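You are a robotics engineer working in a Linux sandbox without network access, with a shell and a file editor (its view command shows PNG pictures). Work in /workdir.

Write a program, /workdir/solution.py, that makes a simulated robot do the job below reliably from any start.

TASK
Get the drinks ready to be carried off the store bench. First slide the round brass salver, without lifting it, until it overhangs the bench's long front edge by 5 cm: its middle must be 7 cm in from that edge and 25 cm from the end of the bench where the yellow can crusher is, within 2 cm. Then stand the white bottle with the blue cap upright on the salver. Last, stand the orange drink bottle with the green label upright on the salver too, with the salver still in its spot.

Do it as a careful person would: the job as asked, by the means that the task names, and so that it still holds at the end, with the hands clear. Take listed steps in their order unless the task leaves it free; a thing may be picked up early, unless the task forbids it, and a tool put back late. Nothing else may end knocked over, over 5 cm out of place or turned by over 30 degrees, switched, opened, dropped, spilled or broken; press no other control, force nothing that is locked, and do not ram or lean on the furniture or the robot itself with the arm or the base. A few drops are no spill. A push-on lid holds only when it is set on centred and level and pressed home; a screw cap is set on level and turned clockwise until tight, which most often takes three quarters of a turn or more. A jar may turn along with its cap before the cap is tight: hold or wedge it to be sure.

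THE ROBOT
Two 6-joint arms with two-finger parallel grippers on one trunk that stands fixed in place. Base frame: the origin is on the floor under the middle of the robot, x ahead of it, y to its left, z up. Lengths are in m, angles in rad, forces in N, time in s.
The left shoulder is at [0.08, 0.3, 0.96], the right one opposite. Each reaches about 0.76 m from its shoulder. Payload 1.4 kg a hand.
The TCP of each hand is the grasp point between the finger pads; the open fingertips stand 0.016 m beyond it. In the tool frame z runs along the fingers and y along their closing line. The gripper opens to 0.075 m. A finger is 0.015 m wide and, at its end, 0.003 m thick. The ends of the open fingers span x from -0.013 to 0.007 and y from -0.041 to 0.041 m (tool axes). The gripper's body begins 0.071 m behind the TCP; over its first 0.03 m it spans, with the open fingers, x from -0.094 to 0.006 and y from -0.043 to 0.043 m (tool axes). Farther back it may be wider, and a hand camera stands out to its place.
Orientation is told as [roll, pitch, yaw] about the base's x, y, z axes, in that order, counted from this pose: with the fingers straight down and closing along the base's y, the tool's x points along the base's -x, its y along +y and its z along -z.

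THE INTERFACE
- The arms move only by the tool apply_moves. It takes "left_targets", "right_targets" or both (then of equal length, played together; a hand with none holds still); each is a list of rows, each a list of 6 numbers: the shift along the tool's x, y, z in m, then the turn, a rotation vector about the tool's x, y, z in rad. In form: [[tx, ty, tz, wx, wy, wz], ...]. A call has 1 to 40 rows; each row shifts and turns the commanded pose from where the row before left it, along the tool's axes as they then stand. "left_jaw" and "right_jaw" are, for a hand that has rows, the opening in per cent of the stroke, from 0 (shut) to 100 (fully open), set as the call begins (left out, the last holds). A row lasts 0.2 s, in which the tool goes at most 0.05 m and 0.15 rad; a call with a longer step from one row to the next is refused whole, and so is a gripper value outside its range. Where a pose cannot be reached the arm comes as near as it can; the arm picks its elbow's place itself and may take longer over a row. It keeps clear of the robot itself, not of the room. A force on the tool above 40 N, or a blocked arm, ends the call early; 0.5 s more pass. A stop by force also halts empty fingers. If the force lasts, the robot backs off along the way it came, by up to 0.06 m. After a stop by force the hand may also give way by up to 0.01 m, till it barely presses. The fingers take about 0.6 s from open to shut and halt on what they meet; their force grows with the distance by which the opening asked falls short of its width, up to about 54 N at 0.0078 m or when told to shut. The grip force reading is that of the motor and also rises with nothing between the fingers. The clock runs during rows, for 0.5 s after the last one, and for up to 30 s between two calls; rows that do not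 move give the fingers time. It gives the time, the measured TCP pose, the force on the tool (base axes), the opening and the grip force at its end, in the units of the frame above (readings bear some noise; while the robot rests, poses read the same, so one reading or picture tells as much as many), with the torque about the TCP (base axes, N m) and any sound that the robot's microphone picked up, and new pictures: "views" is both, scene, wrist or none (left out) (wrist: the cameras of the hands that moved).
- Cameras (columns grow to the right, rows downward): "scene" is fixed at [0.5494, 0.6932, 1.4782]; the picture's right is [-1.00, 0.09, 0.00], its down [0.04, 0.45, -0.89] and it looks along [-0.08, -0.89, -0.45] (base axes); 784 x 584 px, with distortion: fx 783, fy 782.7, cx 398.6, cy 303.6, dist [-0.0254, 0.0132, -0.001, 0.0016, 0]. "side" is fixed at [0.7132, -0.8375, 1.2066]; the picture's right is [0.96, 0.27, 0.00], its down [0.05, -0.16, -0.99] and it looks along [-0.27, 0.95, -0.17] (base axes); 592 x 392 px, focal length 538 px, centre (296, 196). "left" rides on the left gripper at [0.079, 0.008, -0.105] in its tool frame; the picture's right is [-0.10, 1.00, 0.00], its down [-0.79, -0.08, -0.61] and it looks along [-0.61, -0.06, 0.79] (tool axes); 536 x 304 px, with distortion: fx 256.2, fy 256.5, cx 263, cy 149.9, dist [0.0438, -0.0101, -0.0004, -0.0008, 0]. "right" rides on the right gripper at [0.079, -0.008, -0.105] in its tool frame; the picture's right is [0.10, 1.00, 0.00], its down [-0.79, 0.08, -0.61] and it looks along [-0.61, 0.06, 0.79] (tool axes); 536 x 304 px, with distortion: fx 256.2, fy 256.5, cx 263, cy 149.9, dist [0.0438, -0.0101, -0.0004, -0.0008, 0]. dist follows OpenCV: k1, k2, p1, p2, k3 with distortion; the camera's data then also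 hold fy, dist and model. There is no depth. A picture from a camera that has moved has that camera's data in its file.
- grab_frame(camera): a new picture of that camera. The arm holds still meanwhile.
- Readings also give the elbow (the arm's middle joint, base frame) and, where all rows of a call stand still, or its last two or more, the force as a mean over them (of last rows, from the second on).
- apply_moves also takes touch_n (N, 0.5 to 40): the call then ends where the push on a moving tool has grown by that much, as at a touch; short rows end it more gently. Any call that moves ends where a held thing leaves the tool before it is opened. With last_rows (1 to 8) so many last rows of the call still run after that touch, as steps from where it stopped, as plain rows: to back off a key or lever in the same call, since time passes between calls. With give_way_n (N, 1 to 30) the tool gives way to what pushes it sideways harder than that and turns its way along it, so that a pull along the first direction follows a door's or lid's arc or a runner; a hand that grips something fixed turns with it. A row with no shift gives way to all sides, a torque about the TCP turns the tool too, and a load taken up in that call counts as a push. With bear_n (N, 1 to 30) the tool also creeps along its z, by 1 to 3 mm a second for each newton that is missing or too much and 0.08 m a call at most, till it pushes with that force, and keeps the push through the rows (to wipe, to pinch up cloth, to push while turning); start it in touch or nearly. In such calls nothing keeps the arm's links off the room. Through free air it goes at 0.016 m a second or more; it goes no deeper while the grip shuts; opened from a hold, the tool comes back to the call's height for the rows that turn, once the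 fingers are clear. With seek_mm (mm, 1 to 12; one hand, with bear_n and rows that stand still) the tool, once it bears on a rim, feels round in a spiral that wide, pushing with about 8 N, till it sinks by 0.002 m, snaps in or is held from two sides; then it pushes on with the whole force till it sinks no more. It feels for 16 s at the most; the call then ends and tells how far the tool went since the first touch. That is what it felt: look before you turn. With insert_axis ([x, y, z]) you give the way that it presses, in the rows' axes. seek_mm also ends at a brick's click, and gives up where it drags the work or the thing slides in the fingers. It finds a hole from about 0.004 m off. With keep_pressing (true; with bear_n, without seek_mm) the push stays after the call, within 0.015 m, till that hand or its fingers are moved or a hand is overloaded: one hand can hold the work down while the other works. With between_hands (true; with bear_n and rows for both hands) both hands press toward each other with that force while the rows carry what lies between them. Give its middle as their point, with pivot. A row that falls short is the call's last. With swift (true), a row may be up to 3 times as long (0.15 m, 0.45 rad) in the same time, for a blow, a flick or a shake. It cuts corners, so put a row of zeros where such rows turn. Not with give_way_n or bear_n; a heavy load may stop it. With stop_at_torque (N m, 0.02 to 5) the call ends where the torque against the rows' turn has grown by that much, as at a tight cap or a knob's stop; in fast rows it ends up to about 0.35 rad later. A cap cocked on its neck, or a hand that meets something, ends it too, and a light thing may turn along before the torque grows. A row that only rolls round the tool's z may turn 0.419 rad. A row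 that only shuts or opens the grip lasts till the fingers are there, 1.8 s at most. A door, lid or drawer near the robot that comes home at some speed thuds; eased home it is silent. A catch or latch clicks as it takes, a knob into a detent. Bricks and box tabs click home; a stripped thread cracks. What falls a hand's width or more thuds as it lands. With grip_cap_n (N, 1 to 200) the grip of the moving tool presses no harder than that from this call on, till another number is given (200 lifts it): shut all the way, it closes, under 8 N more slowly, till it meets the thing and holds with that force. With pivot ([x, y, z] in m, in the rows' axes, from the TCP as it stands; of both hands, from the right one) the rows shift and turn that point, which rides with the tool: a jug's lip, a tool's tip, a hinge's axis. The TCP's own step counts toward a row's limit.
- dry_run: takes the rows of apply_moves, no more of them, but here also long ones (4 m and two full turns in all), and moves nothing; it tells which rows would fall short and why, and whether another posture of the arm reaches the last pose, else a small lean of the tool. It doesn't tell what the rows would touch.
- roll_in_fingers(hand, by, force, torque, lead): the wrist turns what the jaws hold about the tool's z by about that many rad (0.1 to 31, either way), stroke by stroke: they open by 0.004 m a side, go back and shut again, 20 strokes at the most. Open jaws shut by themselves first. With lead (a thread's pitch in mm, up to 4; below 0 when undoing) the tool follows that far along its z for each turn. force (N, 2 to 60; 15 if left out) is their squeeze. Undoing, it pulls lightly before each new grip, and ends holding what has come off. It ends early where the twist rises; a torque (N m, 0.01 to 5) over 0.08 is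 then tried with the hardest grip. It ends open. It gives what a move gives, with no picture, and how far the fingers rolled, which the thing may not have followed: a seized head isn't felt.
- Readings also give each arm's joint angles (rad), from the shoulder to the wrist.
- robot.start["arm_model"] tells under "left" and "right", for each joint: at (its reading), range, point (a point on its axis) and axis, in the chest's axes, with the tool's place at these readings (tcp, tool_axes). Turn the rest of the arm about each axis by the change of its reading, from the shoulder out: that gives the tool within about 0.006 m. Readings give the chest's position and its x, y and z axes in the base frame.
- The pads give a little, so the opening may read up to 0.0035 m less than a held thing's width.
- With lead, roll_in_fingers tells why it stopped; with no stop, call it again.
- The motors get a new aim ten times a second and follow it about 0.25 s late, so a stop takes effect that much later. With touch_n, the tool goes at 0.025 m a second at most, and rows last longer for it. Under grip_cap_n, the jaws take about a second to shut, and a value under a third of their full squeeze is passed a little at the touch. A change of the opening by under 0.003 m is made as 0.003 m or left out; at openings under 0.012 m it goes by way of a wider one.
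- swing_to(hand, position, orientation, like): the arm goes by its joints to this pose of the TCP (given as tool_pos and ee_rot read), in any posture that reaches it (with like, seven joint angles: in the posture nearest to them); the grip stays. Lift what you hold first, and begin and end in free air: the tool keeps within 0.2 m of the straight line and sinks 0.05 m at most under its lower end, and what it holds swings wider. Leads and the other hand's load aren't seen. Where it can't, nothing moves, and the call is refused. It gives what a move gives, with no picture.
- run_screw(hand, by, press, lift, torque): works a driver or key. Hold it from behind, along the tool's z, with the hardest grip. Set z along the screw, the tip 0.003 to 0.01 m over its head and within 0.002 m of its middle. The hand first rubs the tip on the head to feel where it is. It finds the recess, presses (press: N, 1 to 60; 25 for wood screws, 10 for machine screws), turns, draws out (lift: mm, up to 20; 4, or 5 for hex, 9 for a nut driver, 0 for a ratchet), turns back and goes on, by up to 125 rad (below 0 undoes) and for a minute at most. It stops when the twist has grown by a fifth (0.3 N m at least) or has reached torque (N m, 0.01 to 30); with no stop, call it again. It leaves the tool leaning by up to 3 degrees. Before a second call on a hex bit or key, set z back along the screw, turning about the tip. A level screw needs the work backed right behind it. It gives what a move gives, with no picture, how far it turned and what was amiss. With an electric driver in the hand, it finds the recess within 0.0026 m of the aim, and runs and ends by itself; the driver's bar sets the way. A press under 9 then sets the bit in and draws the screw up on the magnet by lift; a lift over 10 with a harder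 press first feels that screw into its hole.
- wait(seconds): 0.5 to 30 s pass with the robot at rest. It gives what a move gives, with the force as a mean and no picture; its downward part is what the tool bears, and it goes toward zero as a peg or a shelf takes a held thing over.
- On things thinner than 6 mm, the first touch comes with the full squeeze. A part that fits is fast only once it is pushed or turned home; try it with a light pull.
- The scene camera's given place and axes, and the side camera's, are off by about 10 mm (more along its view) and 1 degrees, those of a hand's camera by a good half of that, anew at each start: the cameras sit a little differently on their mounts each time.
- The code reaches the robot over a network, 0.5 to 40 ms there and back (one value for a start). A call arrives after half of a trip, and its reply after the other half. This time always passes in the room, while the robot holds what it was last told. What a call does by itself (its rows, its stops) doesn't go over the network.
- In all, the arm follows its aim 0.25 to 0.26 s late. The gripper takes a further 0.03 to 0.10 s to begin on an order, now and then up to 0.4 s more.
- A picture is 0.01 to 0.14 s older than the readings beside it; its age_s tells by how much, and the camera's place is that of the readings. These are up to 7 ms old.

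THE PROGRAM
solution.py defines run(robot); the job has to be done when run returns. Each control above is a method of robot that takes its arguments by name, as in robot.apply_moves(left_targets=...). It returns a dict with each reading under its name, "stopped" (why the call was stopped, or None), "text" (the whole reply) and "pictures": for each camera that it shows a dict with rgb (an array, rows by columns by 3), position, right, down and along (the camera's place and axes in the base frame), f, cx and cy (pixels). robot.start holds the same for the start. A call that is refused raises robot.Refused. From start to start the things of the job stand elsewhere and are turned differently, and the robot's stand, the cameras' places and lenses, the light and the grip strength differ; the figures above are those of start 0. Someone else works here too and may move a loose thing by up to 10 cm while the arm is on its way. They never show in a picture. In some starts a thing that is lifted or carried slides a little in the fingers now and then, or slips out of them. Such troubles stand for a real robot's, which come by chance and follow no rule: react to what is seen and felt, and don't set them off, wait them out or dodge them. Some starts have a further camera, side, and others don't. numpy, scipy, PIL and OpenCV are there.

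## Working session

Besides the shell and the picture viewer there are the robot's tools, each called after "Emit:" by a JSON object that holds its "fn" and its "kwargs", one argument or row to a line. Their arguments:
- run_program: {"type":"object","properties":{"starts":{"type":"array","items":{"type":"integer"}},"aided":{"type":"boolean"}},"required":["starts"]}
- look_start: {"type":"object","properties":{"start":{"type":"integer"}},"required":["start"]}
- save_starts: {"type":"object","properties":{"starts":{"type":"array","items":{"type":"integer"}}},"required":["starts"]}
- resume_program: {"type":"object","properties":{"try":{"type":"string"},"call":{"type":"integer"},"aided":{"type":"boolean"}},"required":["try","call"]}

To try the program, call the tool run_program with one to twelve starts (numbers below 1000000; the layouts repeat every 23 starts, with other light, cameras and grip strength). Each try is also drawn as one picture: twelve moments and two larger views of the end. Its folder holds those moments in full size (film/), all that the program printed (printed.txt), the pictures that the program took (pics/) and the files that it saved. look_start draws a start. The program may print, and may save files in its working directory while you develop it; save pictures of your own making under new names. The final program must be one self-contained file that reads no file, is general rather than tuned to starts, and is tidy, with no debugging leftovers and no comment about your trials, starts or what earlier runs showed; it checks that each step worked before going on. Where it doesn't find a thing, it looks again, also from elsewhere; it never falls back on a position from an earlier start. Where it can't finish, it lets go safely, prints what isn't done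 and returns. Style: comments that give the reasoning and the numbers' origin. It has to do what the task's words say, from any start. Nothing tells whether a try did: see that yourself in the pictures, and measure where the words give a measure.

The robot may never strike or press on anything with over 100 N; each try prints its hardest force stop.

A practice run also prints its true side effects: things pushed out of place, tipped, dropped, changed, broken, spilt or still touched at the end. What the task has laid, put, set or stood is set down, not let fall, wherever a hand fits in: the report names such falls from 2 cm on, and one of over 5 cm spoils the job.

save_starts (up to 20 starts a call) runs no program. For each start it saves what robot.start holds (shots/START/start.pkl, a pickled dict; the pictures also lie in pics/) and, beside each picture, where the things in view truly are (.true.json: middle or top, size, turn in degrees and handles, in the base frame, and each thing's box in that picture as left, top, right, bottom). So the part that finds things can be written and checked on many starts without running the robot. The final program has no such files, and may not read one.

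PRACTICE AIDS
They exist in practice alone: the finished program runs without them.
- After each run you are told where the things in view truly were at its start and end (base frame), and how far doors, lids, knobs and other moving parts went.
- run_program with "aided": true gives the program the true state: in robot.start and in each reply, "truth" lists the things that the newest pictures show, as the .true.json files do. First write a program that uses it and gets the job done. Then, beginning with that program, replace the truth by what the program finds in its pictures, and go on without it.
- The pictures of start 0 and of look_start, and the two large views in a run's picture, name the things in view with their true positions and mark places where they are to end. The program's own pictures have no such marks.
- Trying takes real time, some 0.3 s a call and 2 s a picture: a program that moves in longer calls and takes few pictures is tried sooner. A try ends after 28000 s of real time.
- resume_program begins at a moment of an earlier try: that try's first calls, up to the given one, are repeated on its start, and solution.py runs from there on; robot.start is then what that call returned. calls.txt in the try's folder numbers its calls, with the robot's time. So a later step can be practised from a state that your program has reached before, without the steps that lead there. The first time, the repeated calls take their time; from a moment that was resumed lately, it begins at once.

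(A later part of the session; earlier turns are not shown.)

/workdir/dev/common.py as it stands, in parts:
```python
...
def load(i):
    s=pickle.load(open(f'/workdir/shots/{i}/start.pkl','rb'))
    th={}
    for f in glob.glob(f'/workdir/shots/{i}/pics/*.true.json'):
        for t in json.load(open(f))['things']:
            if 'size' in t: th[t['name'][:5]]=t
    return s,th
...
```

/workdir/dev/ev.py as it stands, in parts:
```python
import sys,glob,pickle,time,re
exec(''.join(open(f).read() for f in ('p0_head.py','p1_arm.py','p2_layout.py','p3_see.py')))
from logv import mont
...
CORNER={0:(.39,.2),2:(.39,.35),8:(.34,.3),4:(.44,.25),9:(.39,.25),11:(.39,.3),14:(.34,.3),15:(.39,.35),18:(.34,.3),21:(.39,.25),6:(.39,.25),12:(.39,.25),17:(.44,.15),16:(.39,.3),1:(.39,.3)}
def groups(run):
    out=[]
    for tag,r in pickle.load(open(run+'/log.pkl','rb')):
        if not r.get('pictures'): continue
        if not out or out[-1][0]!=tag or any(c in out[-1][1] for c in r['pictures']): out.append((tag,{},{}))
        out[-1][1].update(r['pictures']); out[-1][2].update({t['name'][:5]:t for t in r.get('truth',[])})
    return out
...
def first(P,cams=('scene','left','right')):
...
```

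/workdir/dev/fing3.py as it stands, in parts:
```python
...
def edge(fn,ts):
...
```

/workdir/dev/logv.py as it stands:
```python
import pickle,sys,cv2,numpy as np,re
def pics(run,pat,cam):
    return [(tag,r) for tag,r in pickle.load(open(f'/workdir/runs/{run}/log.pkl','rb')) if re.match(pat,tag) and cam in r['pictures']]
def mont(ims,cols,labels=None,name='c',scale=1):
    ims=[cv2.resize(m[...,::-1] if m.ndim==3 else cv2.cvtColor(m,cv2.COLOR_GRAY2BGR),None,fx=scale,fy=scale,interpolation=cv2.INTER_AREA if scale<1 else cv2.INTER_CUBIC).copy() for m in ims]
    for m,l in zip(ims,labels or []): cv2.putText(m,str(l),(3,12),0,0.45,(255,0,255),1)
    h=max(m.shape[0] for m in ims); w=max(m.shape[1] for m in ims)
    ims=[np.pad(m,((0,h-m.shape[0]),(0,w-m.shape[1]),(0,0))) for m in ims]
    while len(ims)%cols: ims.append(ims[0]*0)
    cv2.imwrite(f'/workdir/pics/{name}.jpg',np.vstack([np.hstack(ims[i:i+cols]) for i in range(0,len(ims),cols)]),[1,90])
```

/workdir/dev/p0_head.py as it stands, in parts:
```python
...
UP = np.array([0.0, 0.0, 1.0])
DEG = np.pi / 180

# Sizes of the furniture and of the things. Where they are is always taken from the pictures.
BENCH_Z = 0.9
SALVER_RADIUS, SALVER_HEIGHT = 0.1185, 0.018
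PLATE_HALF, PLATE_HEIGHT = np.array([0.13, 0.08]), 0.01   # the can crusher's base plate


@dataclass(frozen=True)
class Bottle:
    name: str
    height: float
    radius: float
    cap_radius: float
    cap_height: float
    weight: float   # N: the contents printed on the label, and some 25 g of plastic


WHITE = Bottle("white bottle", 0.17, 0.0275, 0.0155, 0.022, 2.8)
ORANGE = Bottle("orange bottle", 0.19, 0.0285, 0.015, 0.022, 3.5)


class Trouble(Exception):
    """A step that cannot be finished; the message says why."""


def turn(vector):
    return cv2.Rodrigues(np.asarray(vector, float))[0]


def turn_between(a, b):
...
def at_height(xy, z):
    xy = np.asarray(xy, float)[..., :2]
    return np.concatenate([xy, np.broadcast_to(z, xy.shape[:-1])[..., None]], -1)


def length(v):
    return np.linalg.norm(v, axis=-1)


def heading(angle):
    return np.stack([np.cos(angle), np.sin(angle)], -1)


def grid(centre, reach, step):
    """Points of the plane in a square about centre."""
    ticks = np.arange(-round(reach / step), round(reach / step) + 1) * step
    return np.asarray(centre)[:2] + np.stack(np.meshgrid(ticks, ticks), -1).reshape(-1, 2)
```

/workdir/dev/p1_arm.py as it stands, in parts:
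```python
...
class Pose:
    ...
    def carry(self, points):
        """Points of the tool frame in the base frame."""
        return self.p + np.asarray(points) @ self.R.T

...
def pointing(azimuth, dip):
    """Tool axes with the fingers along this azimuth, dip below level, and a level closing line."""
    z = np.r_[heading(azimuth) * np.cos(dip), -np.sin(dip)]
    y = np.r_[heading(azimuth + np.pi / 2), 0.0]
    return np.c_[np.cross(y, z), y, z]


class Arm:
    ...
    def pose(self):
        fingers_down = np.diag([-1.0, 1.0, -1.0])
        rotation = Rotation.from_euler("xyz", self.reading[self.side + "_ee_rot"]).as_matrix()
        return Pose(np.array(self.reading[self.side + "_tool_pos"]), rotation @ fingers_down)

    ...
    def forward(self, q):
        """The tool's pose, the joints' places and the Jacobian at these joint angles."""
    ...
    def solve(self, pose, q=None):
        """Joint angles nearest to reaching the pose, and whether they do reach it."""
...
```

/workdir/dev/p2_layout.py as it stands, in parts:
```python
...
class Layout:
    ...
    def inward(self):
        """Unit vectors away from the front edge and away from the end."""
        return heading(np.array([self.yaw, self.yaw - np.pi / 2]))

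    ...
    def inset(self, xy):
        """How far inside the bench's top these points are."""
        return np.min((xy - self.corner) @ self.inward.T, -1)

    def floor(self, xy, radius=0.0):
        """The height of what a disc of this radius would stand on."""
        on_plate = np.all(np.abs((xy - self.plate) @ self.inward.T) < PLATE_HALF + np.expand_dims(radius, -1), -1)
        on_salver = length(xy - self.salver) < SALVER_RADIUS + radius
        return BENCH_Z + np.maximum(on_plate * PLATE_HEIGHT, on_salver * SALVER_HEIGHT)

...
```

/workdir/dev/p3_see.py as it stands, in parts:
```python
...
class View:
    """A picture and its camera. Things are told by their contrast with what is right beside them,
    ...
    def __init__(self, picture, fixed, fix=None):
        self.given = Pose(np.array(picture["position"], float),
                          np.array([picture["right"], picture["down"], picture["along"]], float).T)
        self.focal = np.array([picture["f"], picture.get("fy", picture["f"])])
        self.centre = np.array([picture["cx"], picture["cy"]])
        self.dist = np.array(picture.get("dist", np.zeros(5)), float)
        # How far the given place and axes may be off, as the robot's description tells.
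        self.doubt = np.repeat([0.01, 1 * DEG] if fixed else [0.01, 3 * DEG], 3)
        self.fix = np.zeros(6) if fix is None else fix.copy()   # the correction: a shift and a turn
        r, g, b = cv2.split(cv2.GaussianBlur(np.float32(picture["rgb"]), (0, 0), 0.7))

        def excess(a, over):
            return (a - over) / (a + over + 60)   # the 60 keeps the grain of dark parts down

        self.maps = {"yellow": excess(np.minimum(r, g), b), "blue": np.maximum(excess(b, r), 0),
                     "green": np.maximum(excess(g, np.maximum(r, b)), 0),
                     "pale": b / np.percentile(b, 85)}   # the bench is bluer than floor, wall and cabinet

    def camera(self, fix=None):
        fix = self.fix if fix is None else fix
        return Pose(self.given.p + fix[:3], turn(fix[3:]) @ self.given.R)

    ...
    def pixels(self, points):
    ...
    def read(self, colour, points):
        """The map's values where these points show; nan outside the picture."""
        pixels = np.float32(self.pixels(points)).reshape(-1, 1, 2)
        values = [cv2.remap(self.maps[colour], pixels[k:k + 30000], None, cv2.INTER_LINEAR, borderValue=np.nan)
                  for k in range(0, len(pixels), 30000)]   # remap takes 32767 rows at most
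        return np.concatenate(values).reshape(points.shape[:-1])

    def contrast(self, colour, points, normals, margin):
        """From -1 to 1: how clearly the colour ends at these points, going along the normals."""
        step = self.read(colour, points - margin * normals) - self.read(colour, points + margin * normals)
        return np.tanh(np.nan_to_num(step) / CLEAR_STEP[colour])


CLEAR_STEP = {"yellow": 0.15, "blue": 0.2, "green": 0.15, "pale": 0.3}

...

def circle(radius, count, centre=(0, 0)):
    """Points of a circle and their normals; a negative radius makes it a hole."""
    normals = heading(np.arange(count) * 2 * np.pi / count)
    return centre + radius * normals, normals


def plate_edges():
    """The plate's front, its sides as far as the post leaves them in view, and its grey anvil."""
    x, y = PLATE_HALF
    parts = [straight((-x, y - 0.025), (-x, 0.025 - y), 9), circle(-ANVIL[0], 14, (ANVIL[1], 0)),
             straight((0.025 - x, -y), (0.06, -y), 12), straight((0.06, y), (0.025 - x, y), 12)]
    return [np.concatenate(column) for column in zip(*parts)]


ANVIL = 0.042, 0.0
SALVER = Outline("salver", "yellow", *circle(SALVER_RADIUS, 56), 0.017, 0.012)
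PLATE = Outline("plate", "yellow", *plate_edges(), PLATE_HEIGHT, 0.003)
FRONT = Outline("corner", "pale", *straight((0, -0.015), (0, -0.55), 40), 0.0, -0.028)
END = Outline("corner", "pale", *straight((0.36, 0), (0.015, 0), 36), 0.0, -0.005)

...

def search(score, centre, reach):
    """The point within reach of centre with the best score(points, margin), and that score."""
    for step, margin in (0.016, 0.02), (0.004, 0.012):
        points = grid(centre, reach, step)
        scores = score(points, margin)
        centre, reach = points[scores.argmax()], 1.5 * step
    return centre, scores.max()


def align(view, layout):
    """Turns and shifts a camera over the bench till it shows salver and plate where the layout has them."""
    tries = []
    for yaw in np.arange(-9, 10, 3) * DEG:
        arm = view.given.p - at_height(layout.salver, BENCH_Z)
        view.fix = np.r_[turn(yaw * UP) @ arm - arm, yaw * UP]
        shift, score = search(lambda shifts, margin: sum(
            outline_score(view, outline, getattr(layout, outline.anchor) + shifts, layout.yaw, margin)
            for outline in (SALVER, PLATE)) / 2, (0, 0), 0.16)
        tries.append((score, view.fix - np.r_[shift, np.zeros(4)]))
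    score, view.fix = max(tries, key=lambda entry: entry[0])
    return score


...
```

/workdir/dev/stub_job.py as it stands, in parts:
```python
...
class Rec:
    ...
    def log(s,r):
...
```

```bash
cd /workdir/dev && python3 - <<'E'
import re
s=open('p0_head.py').read()
a=s.index('# Sizes of the furniture'); b=s.index('class Trouble')
s=s[:a]+'''# Sizes of the furniture and of the things. Where they are is always taken from the pictures.
BENCH_Z = 0.9
SALVER_RADIUS, SALVER_HEIGHT = 0.1175, 0.018
PLATE_HALF, PLATE_HEIGHT, ANVIL_RADIUS = np.array([0.13, 0.0765]), 0.01, 0.039   # the can crusher's base
CAP_RADIUS, CAP_HEIGHT = 0.016, 0.022


@dataclass(frozen=True)
class Bottle:
    name: str
    height: float
    radius: float
    weight: float   # N: the contents printed on the label, and some 25 g of plastic
    cap_colour: str
    band_colour: str
    band: tuple     # the heights between which the label has that colour all round

    @property
    def cap(self):
        """The height of the cap's middle."""
        return self.height - CAP_HEIGHT / 2


WHITE = Bottle("white bottle", 0.17, 0.0275, 2.8, "blue", "blue", (0.0725, 0.0905))
ORANGE = Bottle("orange bottle", 0.19, 0.0285, 3.5, "yellow", "green", (0.0215, 0.078))


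'''+s[b:]
s=s.replace('''def heading(angle):''','''def unit(v):
    return v / np.maximum(length(v), 1e-9)[..., None]


def dot(a, b):
    return np.sum(a * b, -1, keepdims=True)


def heading(angle):''')
a=s.index('def grid(')
s=s[:a]+'''def grid(centre, reach, step):
    """Points in a square, or a cube, about centre."""
    ticks = np.arange(-round(reach / step), round(reach / step) + 1) * step
    return centre + np.stack(np.meshgrid(*[ticks] * len(centre)), -1).reshape(-1, len(centre))


'''
open('p0_head.py','w').write(s)
s=open('p3_see.py').read()
s=s.replace("circle(-ANVIL[0], 14, (ANVIL[1], 0))","circle(-ANVIL_RADIUS, 14)").replace("ANVIL = 0.042, 0.0\n","")
s=s.replace("def circle(radius, count, centre=(0, 0)):","def circle(radius, count):").replace("return centre + radius * normals, normals","return radius * normals, normals")
s=s.replace("56), 0.017, 0.012)","56), 0.016, 0.013)").replace("PLATE_HEIGHT, 0.003)","PLATE_HEIGHT, 0.0015)").replace("0.0, -0.028)","0.0, -0.032)").replace("0.0, -0.005)","0.0, 0.0)")
s=s.replace('''"pale": b / np.percentile(b, 85)}   # the bench is bluer than floor, wall and cabinet''','''"pale": b / np.percentile(b, 85),   # the bench is bluer than floor, wall and cabinet
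                     "dark": -np.log(np.maximum(r, g) + 60)}''').replace('"pale": 0.3}','"pale": 0.3, "dark": 0.6}')
a=s.index('def search('); b=s.index('def align(')
s=s[:a]+'''def search(score, centre, reach, stages=((0.016, 0.02), (0.004, 0.012))):
    """The point within reach of centre with the best score(points, margin), and that score. Each
    stage has a grid's step and a margin, wide enough that the thing cannot fall through the grid."""
    for step, margin in stages:
        points = grid(centre, reach, step)
        scores = score(points, margin)
        centre, reach = points[scores.argmax()], 1.5 * step
    return centre, scores.max()


'''+s[b:]
open('p3_see.py','w').write(s)
open('p4_bottles.py','w').write('''

def drum(eye, middles, axes, radius, height, solid):
    """Points of the outline that cylinders show to the eye, and their outward normals. Of a label,
    which is not solid, only the near half counts."""
    middles, axes = middles[..., None, :], axes[..., None, :]
    ray = unit(middles - eye)
    side = unit(np.cross(ray, axes))
    away = np.cross(axes, side)
    along = np.array([[-0.3], [0.0], [0.3]]) * height * axes
    points = [middles + sign * radius * side + along for sign in (-1, 1)]
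    normals = [sign * side + 0 * along for sign in (-1, 1)]
    cos, sin = heading(np.linspace(40, 140, 4) * DEG).T[..., None]
    for outward in -axes, axes:
        end = middles + height / 2 * outward
        bulge = np.where(solid & (dot(eye - end, outward) > 0), away, -away)
        points.append(end + radius * (cos * side + sin * bulge))
        normal = unit(np.cross(cos * bulge - sin * side, ray))
        normals.append(normal * np.sign(dot(normal, outward)))
    return np.concatenate(points, -2), np.concatenate(normals, -2)


def cap_score(view, bottle, middles, axes, margin):
    outline = drum(view.camera().p, middles, axes, CAP_RADIUS, CAP_HEIGHT, True)
    return view.contrast(bottle.cap_colour, *outline, margin).mean(-1)


def bottle_score(view, bottle, feet, axes, margin):
    low, high = bottle.band
    outline = drum(view.camera().p, feet + (low + high) / 2 * axes, axes, bottle.radius, high - low, False)
    band = view.contrast(bottle.band_colour, *outline, margin).mean(-1)
    return (band + cap_score(view, bottle, feet + bottle.cap * axes, axes, margin)) / 2


# The outline that an open finger shows to its hand's camera, in the tool frame: along the inner
# face's far edge, over the tip and back along the outer edge.
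FINGER = np.array([(-0.036, 0.0375, -0.03), (-0.017, 0.0375, 0.0), (-0.005, 0.0375, 0.014), (0.005, 0.0385, 0.017),
                   (0.005, 0.0415, 0.017), (0.005, 0.0463, -0.01), (0.005, 0.0565, -0.035)])


def mount_error(view, pose):
    """How far a hand's camera sits from its given place, in the tool frame, by where it shows the open fingers."""
    points, normals = [], []
    for side in -1, 1:
        corners = pose.carry(FINGER * [1, side, 1])
        for a, b, count in zip(corners, corners[1:], (6, 3, 0, 2, 6, 4)):
            points.append(np.linspace(a, b, 2 * count + 1)[1::2])
            normals.append(side * unit(np.cross(b - a, points[-1] - view.given.p)))
    points, normals = np.concatenate(points), np.concatenate(normals)
    shift, score = search(lambda shifts, margin: view.contrast("dark", shifts[:, None] + points, normals, margin).mean(1),
                          np.zeros(3), 0.018, ((0.003, 0.003), (0.00075, 0.0012)))
    return -shift @ pose.R, score


def find_cap(view, bottle, near, axis, reach):
    """The cap's middle by one picture from close by: its outline gives the direction, its size the distance."""
    return search(lambda middles, margin: cap_score(view, bottle, middles, axis, margin),
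                  near, reach, ((0.007, 0.007), (0.003, 0.003), (0.001, 0.0015)))
''')
E
cat > ev2.py <<'E'
from ev import *
exec(open('p4_bottles.py').read())
out=[];E=[]
for run in sorted(glob.glob('../runs/008*')):
    st=int(run.split('start')[1])
    for tag,P,T in groups(run):
        if tag not in('survey','end'): continue
        views,lay,sh,sc,al=first(P)
        sv=np.array(T['brass']['centre'][:2]); co=np.array(CORNER[st%23])
        print(st,tag,'rel',((lay.salver-lay.corner)@lay.inward.T*[1,-1]-(sv-co)).round(3)*1000,'abs',(lay.salver-sv).round(3)*1000,end=' ')
        for b,n in ((WHITE,'ayran'),(ORANGE,'guava')):
            t=time.time()
            g=grid(lay.corner+[0.25,-0.25],0.3,0.006); g=g[lay.inset(g)>0]; feet=at_height(g,lay.floor(g))
            S=np.array([bottle_score(v,b,feet,UP,0.008) for v in views]); s=S.sum(0); k=s.argmax(); far=length(g-g[k])>0.05
            w=np.maximum(s-0.85*s.max(),0)*~far; xy=w@g/w.sum()
            print('|',((xy-T[n]['centre'][:2])*1000).round(),S[:,k],'2nd %.2f'%s[far].max(),end=' ')
        print('%.1f'%(time.time()-t))
E
python3 ev2.py
```

```text
0 survey rel [-14.   7.] abs [ 9. 11.] | [5. 5.] [0.54 0.55 0.58] 2nd 0.18 | [ 5. 12.] [0.58 0.66 0.56] 2nd 0.79 0.2
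11 survey rel [-12.   5.] abs [-4. -1.] | [-5. -6.] [0.59 0.68 0.69] 2nd 0.21 | [-3.  3.] [0.71 0.43 0.71] 2nd 0.62 0.2
11 end rel [-12.   2.] abs [-7. -2.] | [-7. -3.] [0.6  0.64 0.63] 2nd 0.23 | [-6. -3.] [0.54 0.79 0.67] 2nd 0.74 0.2
14 survey rel [-12.   4.] abs [ 3. -0.] | [ 1. -7.] [0.   0.47 0.58] 2nd 0.16 | [4. 4.] [0.79 0.54 0.69] 2nd 0.66 0.2
14 end rel [-12.   0.] abs [ 1. -3.] | [2. 1.] [0.56 0.44 0.58] 2nd 0.35 | [ 1. -1.] [0.44 0.72 0.65] 2nd 0.71 0.2
15 survey rel [-12.   2.] abs [2. 3.] | [0. 3.] [0.67 0.57 0.61] 2nd 0.21 | [3. 5.] [0.73 0.19 0.69] 2nd 0.67 0.2
15 end rel [-12.   1.] abs [3. 5.] | [4. 3.] [0.66 0.62 0.55] 2nd 0.21 | [ 5. -0.] [0.46 0.76 0.43] 2nd 0.70 0.2
18 survey rel [-11.   8.] abs [1. 3.] | [ 5. -5.] [0.65 0.55 0.69] 2nd 0.17 | [ 7. -6.] [0.72 0.74 0.41] 2nd 0.55 0.2
18 end rel [-13.   3.] abs [1. 2.] | [1. 1.] [0.54 0.67 0.61] 2nd 0.28 | [3. 1.] [0.65 0.76 0.62] 2nd 0.85 0.2
2 survey rel [-11.   2.] abs [ 7. -3.] | [ 8. -6.] [0.79 0.57 0.22] 2nd 0.21 | [13. -6.] [0.86 0.65 0.87] 2nd 0.79 0.2
21 survey rel [-12.   4.] abs [-5.  2.] | [-5. -3.] [0.47 0.61 0.59] 2nd 0.18 | [-2. -0.] [0.71 0.64 0.58] 2nd 0.66 0.2
21 end rel [-11.   3.] abs [1. 4.] | [-1.  2.] [0.64 0.65 0.59] 2nd 0.30 | [1. 0.] [0.47 0.62 0.46] 2nd 0.73 0.2
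29 survey rel [-12.   5.] abs [-6. -5.] | [ -4. -11.] [0.78 0.58 0.34] 2nd 0.20 | [-4. -5.] [0.82 0.5  0.77] 2nd 0.72 0.2
29 end rel [-10.   3.] abs [ 0. -1.] | [-2. -4.] [0.73 0.59 0.55] 2nd 0.27 | [-1. -5.] [0.62 0.73 0.79] 2nd 0.82 0.2
35 survey rel [-10.   4.] abs [5. 2.] | [ 2. -2.] [0.77 0.58 0.61] 2nd 0.27 | [4. 3.] [0.56 0.67 0.72] 2nd 0.60 0.2
35 end rel [-12.   3.] abs [3. 3.] | [2. 2.] [0.73 0.55 0.57] 2nd 0.21 | [ 5. -1.] [0.25 0.7  0.51] 2nd 0.70 0.2
4 survey rel [-13.   8.] abs [11. -0.] | [  6. -10.] [0.53 0.6  0.66] 2nd 0.26 | [10.  1.] [0.82 0.67 0.8 ] 2nd 0.77 0.2
4 end rel [-11.   4.] abs [17.  2.] | [10. -4.] [0.64 0.35 0.57] 2nd 0.29 | [13. -8.] [0.48 0.81 0.55] 2nd 0.72 0.2
8 survey rel [-13.   3.] abs [-2. -2.] | [-1. -6.] [0.78 0.64 0.55] 2nd 0.31 | [ 2. -6.] [0.55 0.69 0.22] 2nd 0.54 0.2
9 survey rel [-12.   3.] abs [10.  3.] | [7. 0.] [0.71 0.56 0.69] 2nd 0.38 | [10.  4.] [0.82 0.59 0.83] 2nd 0.79 0.2
9 end rel [-14.   4.] abs [4. 2.] | [4. 2.] [0.37 0.62 0.62] 2nd 0.32 | [ 4. -1.] [0.44 0.72 0.8 ] 2nd 0.83 0.2
```

```bash
cd /workdir/dev && cat > ev3.py <<'E'
from ev import *
exec(open('p4_bottles.py').read())
M={(st,side):p for st,side,p,ims in pickle.load(open('fing.pkl','rb'))}
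out=[];Q=[]
for run in sorted(glob.glob('../runs/008*')):
    st=int(run.split('start')[1]); m=View(M[st,'left'],False).given
    for tag,P,T in groups(run):
        if not re.match('pre|near|at',tag): continue
        n=tag.split()[1]; b=WHITE if n=='ayran' else ORANGE
        v=View(P['left'],False); R=v.given.R@m.R.T; pose=Pose(v.given.p-R@m.p,R)
        t=time.time(); e,s=mount_error(v,pose); v.fix[:3]=R@e
        true=np.array(T[n]['centre'])+UP*(b.cap-b.height/2)
        c,sc=find_cap(v,b,true+[.01,-.012,.008],UP,0.04)
        print(('\n%d %s'%(st,n) if tag[0]=='p' else ''),((c-true)*1000).round(),'%.2f %.2f'%(sc,s),end=' |')
        Q.append((b,v,c)); v.maps={b.cap_colour:v.maps[b.cap_colour]}
        im=cv2.resize(P['left']['rgb'],None,fx=2,fy=2); im=np.pad(im,((100,100),(0,0),(0,0)))
        for u in v.pixels(drum(v.camera().p,c,UP,CAP_RADIUS,CAP_HEIGHT,True)[0]): cv2.circle(im,tuple(np.int32(u*2+1+[0,100])),1,(255,0,0),-1)
        u=np.int32(v.pixels(c)*2)+[0,100]; out.append(im[u[1]-85:u[1]+85,u[0]-85:u[0]+85])
print(time.time()-t)
mont(out[:54],9)
for b in (WHITE,ORANGE):
    for CAP_HEIGHT in (.018,.02,.022,.024,.026):
        print(b.name,CAP_HEIGHT,np.mean([search(lambda m,mg:cap_score(v,b,m,UP,mg),c,.008,((.002,.002),(.0007,.001)))[1] for bb,v,c in Q if bb==b]))
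E
python3 ev3.py
```

```text
11 ayran [29. -4.  4.] 0.89 0.84 | [48. -7. 15.] 0.73 0.91 | [34. -9. 20.] 0.58 0.89 |
11 ayran [30. -4.  4.] 0.91 0.87 | [44. -7. 14.] 0.72 0.90 | [ 53. -10.  30.] 0.58 0.85 |
11 guava [ 36. -14.   7.] 0.90 0.84 | [14. -7.  7.] 0.97 0.86 | [11. -6.  5.] 0.91 0.76 |
14 ayran [ 32. -14.  24.] 0.87 0.86 | [ 39. -14.  28.] 0.75 0.79 | [ 44. -17.  48.] 0.55 0.87 |
14 guava [ 12. -11.  19.] 0.96 0.77 | [ 22. -14.  24.] 0.82 0.75 | [10. -9. 16.] 0.95 0.67 |
15 ayran [39. -2. -6.] 0.88 0.83 | [57. -5.  5.] 0.73 0.87 | [26. -4.  3.] 0.60 0.86 |
15 guava [14. -4. -2.] 0.87 0.83 | [19. -5.  2.] 0.93 0.83 | [16. -4.  4.] 0.95 0.86 |
15 guava [18. -5. -1.] 0.87 0.83 | [17. -4.  1.] 0.93 0.83 | [19. -4.  6.] 0.96 0.86 |
18 ayran [ 29. -11.  10.] 0.87 0.85 | [ 36. -10.  15.] 0.76 0.88 | [ 39. -12.  26.] 0.56 0.88 |
18 guava [15. -5.  8.] 0.95 0.85 | [24. -7. 13.] 0.95 0.86 | [ 9. -2.  9.] 0.96 0.87 |
21 ayran [ 33. -21.  31.] 0.83 0.83 | [ 35. -26.  38.] 0.65 0.81 | [ 51. -40.  60.] 0.43 0.80 |
21 ayran [ 25. -19.  31.] 0.82 0.83 | [ 29. -24.  37.] 0.66 0.85 | [ 47. -39.  56.] 0.51 0.82 |
21 guava [ 62. -18.  53.] 0.55 0.85 | [ 6. -9. 32.] 0.94 0.85 | [ 7. -9. 33.] 0.93 0.81 |
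29 ayran [33. -7. 24.] 0.84 0.82 | [ 43. -17.  34.] 0.60 0.86 | [ 39. -22.  44.] 0.52 0.88 |
29 guava [11. -9. 23.] 0.88 0.73 | [ 14. -12.  23.] 0.94 0.84 | [  1. -13.  20.] 0.94 0.82 |
35 ayran [24. -8.  5.] 0.85 0.81 | [ 40. -15.  14.] 0.71 0.85 | [ 55. -21.  27.] 0.59 0.80 |
35 guava [24. -7. 10.] 0.76 0.68 | [22. -8. 14.] 0.85 0.87 | [10. -7. 11.] 0.94 0.89 |
4 ayran [27. -6.  8.] 0.84 0.90 | [ 43. -13.  20.] 0.73 0.87 | [ 51. -17.  36.] 0.53 0.87 |
4 guava [16. -8. 14.] 0.93 0.77 | [-2. -2.  5.] 0.76 0.75 | [ 5. -6. 13.] 0.87 0.77 |
9 ayran [ 35. -10.  -7.] 0.87 0.87 | [ 39. -12.   2.] 0.71 0.85 | [ 46. -15.  12.] 0.70 0.78 |
9 guava [29. -8. -5.] 0.93 0.82 | [17. -4. -3.] 0.98 0.83 | [16. -2.  0.] 0.91 0.83 |0.05586051940917969
white bottle 0.018 0.5991304
white bottle 0.02 0.625733
white bottle 0.022 0.62196046
white bottle 0.024 0.58892035
white bottle 0.026 0.53554916
orange bottle 0.018 0.78028685
orange bottle 0.02 0.8339676
orange bottle 0.022 0.85853046
orange bottle 0.024 0.84651357
orange bottle 0.026 0.7980711
```

View /workdir/pics/c.jpg

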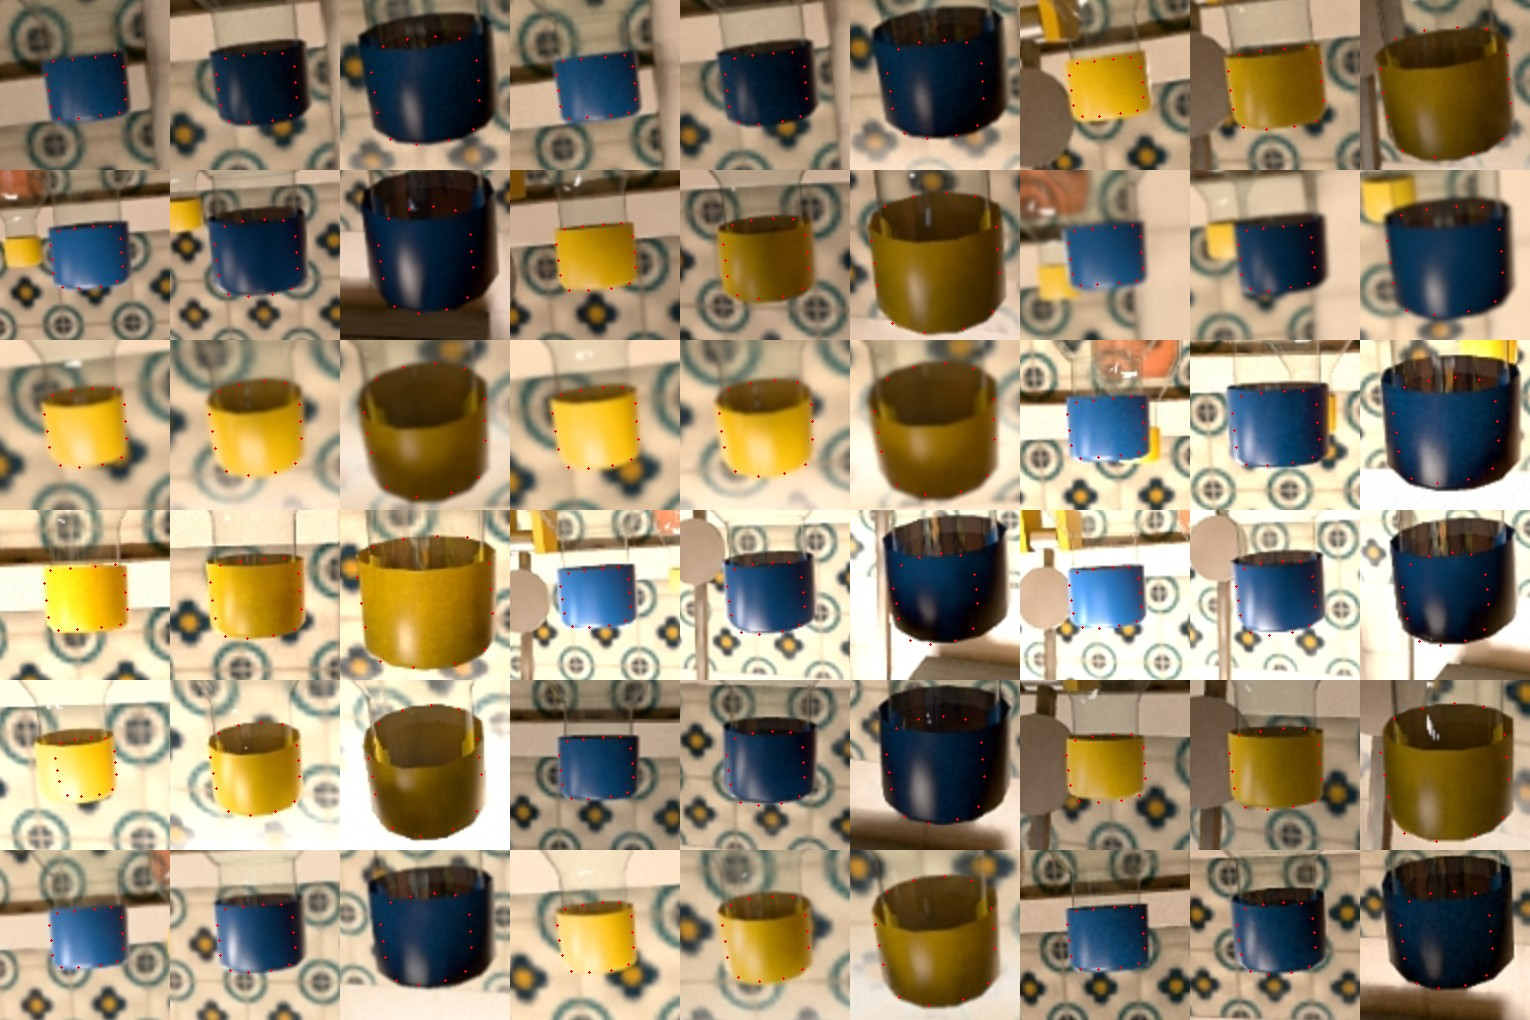

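```bash
cd /workdir/dev && python3 - <<'E'
s=open('p3_see.py').read()
s=s.replace('''"dark": -np.log(np.maximum(r, g) + 60)}''','''"dark": -np.log(np.maximum(r, g) + 60),
                     "no red": -r / np.percentile(r, 85), "no blue": -b / np.percentile(b, 85)}''').replace('"dark": 0.6}','"dark": 0.6, "no red": 0.6, "no blue": 0.6}')
open('p3_see.py','w').write(s)
s=open('p4_bottles.py').read()
s=s.replace('''def cap_score(view, bottle, middles, axes, margin):''','''def cap_score(view, colour, middles, axes, margin):''').replace("view.contrast(bottle.cap_colour, *outline","view.contrast(colour, *outline").replace("cap_score(view, bottle, feet","cap_score(view, bottle.cap_colour, feet")
a=s.index('def find_cap')
s=s[:a]+'''def find_cap(view, bottle, near, axis, reach):
    """The cap's middle by one picture from close by, and how clearly it shows. The colour tells which
    thing it is, but fades toward the shaded sides. The size, and with it the distance, is therefore
    taken from the light that the cap swallows."""
    near, score = search(lambda middles, margin: cap_score(view, bottle.cap_colour, middles, axis, margin),
                         near, reach, ((0.006, 0.006),))
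    lacking = {"blue": "no red", "yellow": "no blue"}[bottle.cap_colour]
    ray = unit(near - view.camera().p)
    across = unit(np.cross(ray, axis))
    axes = np.array([across, np.cross(ray, across), 7 * ray])   # the picture changes least along the ray

    def outline(shifts, margin):
        return sum(share * cap_score(view, colour, near + shifts @ axes, axis, margin)
                   for colour, share in ((lacking, 1), (bottle.cap_colour, SH)))

    shift, fine = search(outline, np.zeros(3), 0.009, ((0.001, 0.0016), (0.0003, 0.001)))
    return near + shift @ axes, score, fine
SH=0.15
'''
open('p4_bottles.py','w').write(s)
s=open('p0_head.py').read().replace("0.016, 0.022","0.015, 0.021"); open('p0_head.py','w').write(s)
s=open('ev3.py').read()
s=s.replace("c,sc=find_cap","c,sc,s=find_cap").replace("v.maps={b.cap_colour:v.maps[b.cap_colour]}","v.maps={k:v.maps[k] for k in (b.cap_colour,'no red','no blue')}")
s=s.replace("search(lambda m,mg:cap_score(v,b,m,UP,mg),c,.008,((.002,.002),(.0007,.001)))[1]","find_cap(v,b,c,UP,0)[2]").replace("(.018,.02,.022,.024,.026)","(.018,.019,.02,.021,.022)")
open('ev3.py','w').write(s)
E
python3 ev3.py
```

```text
11 ayran [ 3. -1.  3.] 0.96 0.70 | [ 5. -1.  3.] 0.86 0.69 | [ 4. -3.  3.] 0.91 0.72 |
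11 ayran [ 6. -1.  3.] 0.96 0.66 | [ 6. -2.  3.] 0.86 0.71 | [ 6. -1.  3.] 0.88 0.76 |
11 guava [ 5. -2.  3.] 1.00 0.72 | [ 3. -2.  4.] 1.00 0.72 | [ 4. -3.  2.] 0.98 0.90 |
14 ayran [-6. -4. 17.] 0.96 0.54 | [ 5. -6. 14.] 0.92 0.65 | [-3. -3. 12.] 0.88 0.70 |
14 guava [ 3. -8. 16.] 1.00 0.64 | [-2. -5. 15.] 0.99 0.79 | [ 1. -5. 10.] 0.96 0.91 |
15 ayran [ 6. -1. -7.] 0.95 0.67 | [ 7. -2. -6.] 0.91 0.64 | [ 6. -2. -5.] 0.93 0.76 |
15 guava [ 8. -3. -5.] 0.96 0.47 | [ 8. -3. -4.] 0.99 0.61 | [ 5. -3. -3.] 0.98 0.92 |
15 guava [14. -4. -3.] 0.96 0.47 | [ 8. -3. -4.] 0.99 0.64 | [ 7. -3. -2.] 0.98 0.92 |
18 ayran [ 1. -4.  8.] 0.96 0.63 | [ 1. -2.  7.] 0.93 0.61 | [-1. -1.  6.] 0.90 0.77 |
18 guava [-1. -2.  7.] 0.99 0.63 | [ 3. -3.  7.] 0.99 0.73 | [ 1. -0.  5.] 0.99 0.88 |
21 ayran [-0. -7. 24.] 0.96 0.64 | [ 0. -8. 23.] 0.93 0.67 | [-3. -6. 18.] 0.83 0.77 |
21 ayran [ 4. -9. 26.] 0.96 0.64 | [-3. -7. 23.] 0.94 0.69 | [-3. -7. 18.] 0.88 0.81 |
21 guava [-6. -1. 27.] 0.91 0.54 | [-5. -5. 25.] 0.98 0.79 | [-5. -4. 23.] 0.98 0.95 |
29 ayran [ 6.  0. 19.] 0.94 0.58 | [ 3. -4. 16.] 0.87 0.63 | [-3. -5. 13.] 0.86 0.74 |
29 guava [ 8. -7. 21.] 0.99 0.53 | [ 0. -4. 18.] 0.99 0.68 | [-6. -8. 15.] 0.96 0.87 |
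35 ayran [ 2. -1.  3.] 0.94 0.51 | [ 6. -3.  4.] 0.87 0.61 | [ 6. -3.  2.] 0.89 0.77 |
35 guava [17. -5.  7.] 0.90 0.45 | [ 2. -3.  5.] 0.98 0.61 | [ 1. -4.  5.] 0.96 0.94 |
4 ayran [ 6. -1.  5.] 0.95 0.64 | [-0. -1.  4.] 0.88 0.56 | [ 1. -2.  4.] 0.86 0.77 |
4 guava [-1. -1.  6.] 0.96 0.64 | [ 1. -3.  6.] 0.97 0.87 | [-3. -2.  5.] 0.94 0.79 |
9 ayran [ 7. -1. -7.] 0.97 0.63 | [ 5. -0. -6.] 0.92 0.64 | [ 6. -1. -5.] 0.91 0.78 |
9 guava [ 5.  1. -6.] 0.99 0.73 | [ 3.  1. -6.] 0.99 0.82 | [ 3.  2. -5.] 0.98 0.85 |0.12250328063964844
white bottle 0.018 0.6082354
white bottle 0.019 0.6443955
white bottle 0.02 0.6669235
white bottle 0.021 0.67577165
white bottle 0.022 0.6689329
orange bottle 0.018 0.69890785
orange bottle 0.019 0.7211259
orange bottle 0.02 0.7326448
orange bottle 0.021 0.7338397
orange bottle 0.022 0.7246014
```

View /workdir/pics/c.jpg

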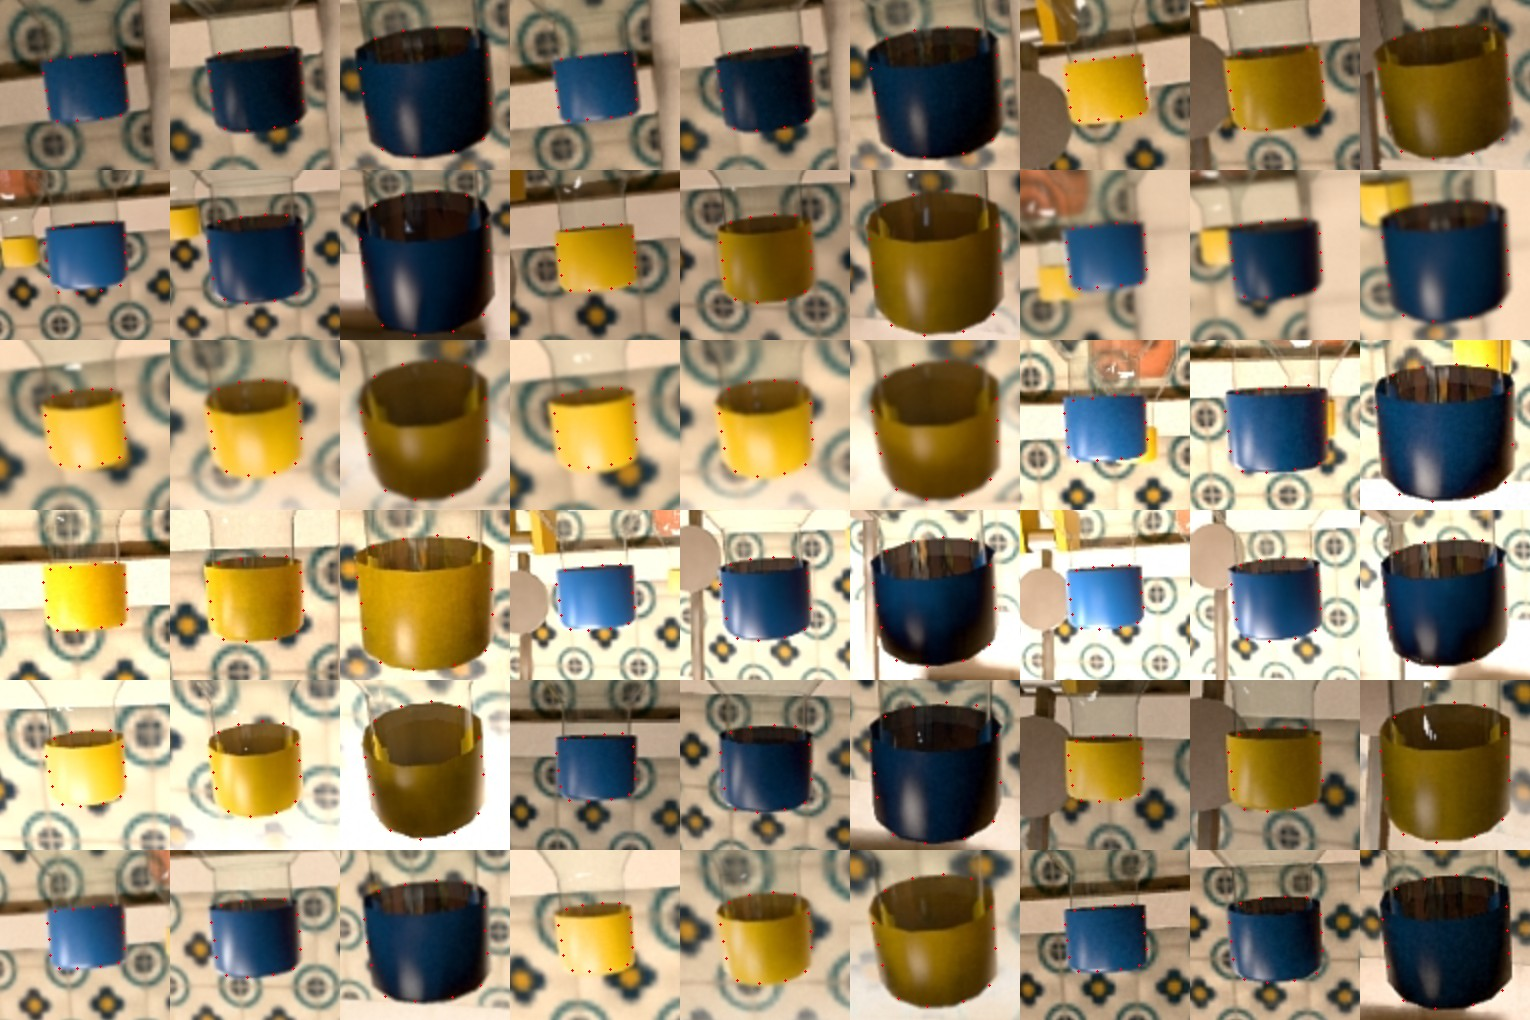

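```bash
cd /workdir/dev && cat > t1.py <<'E'
from ev import *
class F: start=pickle.load(open('../shots/0/start.pkl','rb'))
L,R=Arm(F,'left'),Arm(F,'right')
print(L.range); print(L.points, L.tool.p)
for q in ([-0.18,-0.5,1.22,1.47,1.38,-1.88],[0.72,-0.49,1.04,1.48,2.02,-1.9],[0.41,-0.9,1.57,1.48,1.93,-1.45]): print(L.forward(np.array(q))[0].p)
for q in ([1.0,-0.43,1.07,1.48,2.15,-1.9],[0.74,-0.88,1.72,1.48,1.55,0.37],[0,-0.9,1.57,1.48,0.74,1.9]): print(R.forward(np.array(q))[0].p)
for r in (.3,.35,.45,.55,.65,.7,.72,.74,.76,.78):
    row=[]
    for dip in (-15,-8,0,10,20,35,50,65,80):
        q,ok=L.solve(Pose(np.array([.06+r,.3,1.11]),pointing(0,dip*DEG))); row.append('%.2f/%5.2f'%(q[2],q[3]) if ok else '    --    ')
    print(r,*row)
for i in range(23):
    s=pickle.load(open(f'../shots/{i}/start.pkl','rb')); print(i,np.array(s['left_tool_pos']),np.array(s['right_tool_pos']),np.array(s['chest position']),end=';')
E
python3 t1.py
```

```text
[[-2.58  3.02]
 [-1.54  2.06]
 [ 0.03  3.05]
 [-1.54  1.54]
 [ 0.03  3.11]
 [-2.06  2.06]]
[[0.06 0.3  0.92]
 [0.08 0.3  0.96]
 [0.2  0.3  1.2 ]
 [0.44 0.3  1.12]
 [0.48 0.3  1.05]
 [0.44 0.3  1.02]] [0.4  0.3  0.88]
[0.27 0.35 1.28]
[0.26 0.27 1.35]
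[0.19 0.35 1.23]
[ 0.26 -0.22  1.34]
[ 0.13 -0.21  1.14]
[ 0.12 -0.15  1.28]
0.3 2.85/-0.59 2.74/-0.35 2.60/-0.10 2.41/ 0.16 2.23/ 0.40 1.94/ 0.74 1.63/ 1.07 1.31/ 1.40     --    
0.35 2.77/-0.85 2.66/-0.57 2.53/-0.30 2.35/ 0.01 2.15/ 0.28 1.84/ 0.67 1.49/ 1.04 1.09/ 1.42     --    
0.45 2.47/-1.05 2.39/-0.79 2.28/-0.50 2.10/-0.16 1.89/ 0.15 1.52/ 0.61 1.04/ 1.09     --         --    
0.55 2.07/-1.02 2.01/-0.78 1.90/-0.51 1.72/-0.16 1.48/ 0.18 0.97/ 0.73     --         --         --    
0.65 1.56/-0.86 1.50/-0.63 1.38/-0.36 1.14/ 0.00 0.74/ 0.43     --         --         --         --    
0.7 1.22/-0.71 1.14/-0.49 0.99/-0.21 0.60/ 0.23     --         --         --         --         --    
0.72 1.05/-0.64 0.96/-0.41 0.76/-0.11     --         --         --         --         --         --    
0.74 0.83/-0.54 0.71/-0.30     --         --         --         --         --         --         --    
0.76 0.47/-0.36     --         --         --         --         --         --         --         --    
0.78     --         --         --         --         --         --         --         --         --    
0 [0.4  0.3  0.88] [ 0.3  -0.3   0.88] [0.   0.   0.96];1 [0.31 0.3  0.89] [ 0.3  -0.3   0.88] [0.   0.   0.96];2 [0.3  0.25 0.88] [ 0.31 -0.3   0.89] [-0.    0.    0.96];3 [0.3  0.3  0.89] [ 0.3  -0.3   0.88] [-0.   -0.    0.96];4 [0.4  0.3  0.88] [ 0.4  -0.3   0.88] [-0.    0.    0.96];5 [0.4  0.3  0.89] [ 0.39 -0.3   0.89] [-0.   -0.    0.96];6 [0.31 0.3  0.88] [ 0.31 -0.3   0.88] [ 0.   -0.    0.96];7 [0.31 0.3  0.88] [ 0.3  -0.3   0.88] [ 0.   -0.    0.96];8 [0.31 0.3  0.88] [ 0.31 -0.3   0.88] [-0.   -0.    0.96];9 [0.4  0.3  0.89] [ 0.31 -0.3   0.88] [0.   0.   0.96];10 [0.31 0.3  0.89] [ 0.31 -0.3   0.88] [-0.    0.    0.96];11 [0.31 0.3  0.89] [ 0.31 -0.3   0.88] [ 0.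   -0.    0.96];12 [0.4  0.3  0.88] [ 0.31 -0.3   0.88] [ 0.   -0.    0.96];13 [0.3  0.3  0.89] [ 0.31 -0.3   0.88] [ 0.   -0.    0.96];14 [0.38 0.41 0.89] [ 0.31 -0.3   0.88] [0.   0.   0.96];15 [0.31 0.3  0.88] [ 0.31 -0.3   0.88] [-0.   -0.    0.96];16 [0.31 0.3  0.89] [ 0.31 -0.3   0.88] [0.   0.   0.96];17 [0.4  0.3  0.89] [ 0.4  -0.3   0.88] [0.   0.   0.96];18 [0.38 0.41 0.89] [ 0.31 -0.3   0.88] [ 0.   -0.    0.96];19 [0.31 0.3  0.89] [ 0.31 -0.3   0.88] [-0.    0.    0.96];20 [0.4  0.3  0.89] [ 0.31 -0.3   0.88] [0.   0.   0.96];21 [0.4  0.3  0.89] [ 0.31 -0.3   0.88] [ 0.   -0.    0.96];22 [0.31 0.3  0.89] [ 0.31 -0.3   0.88] [-0.    0.    0.96];
```

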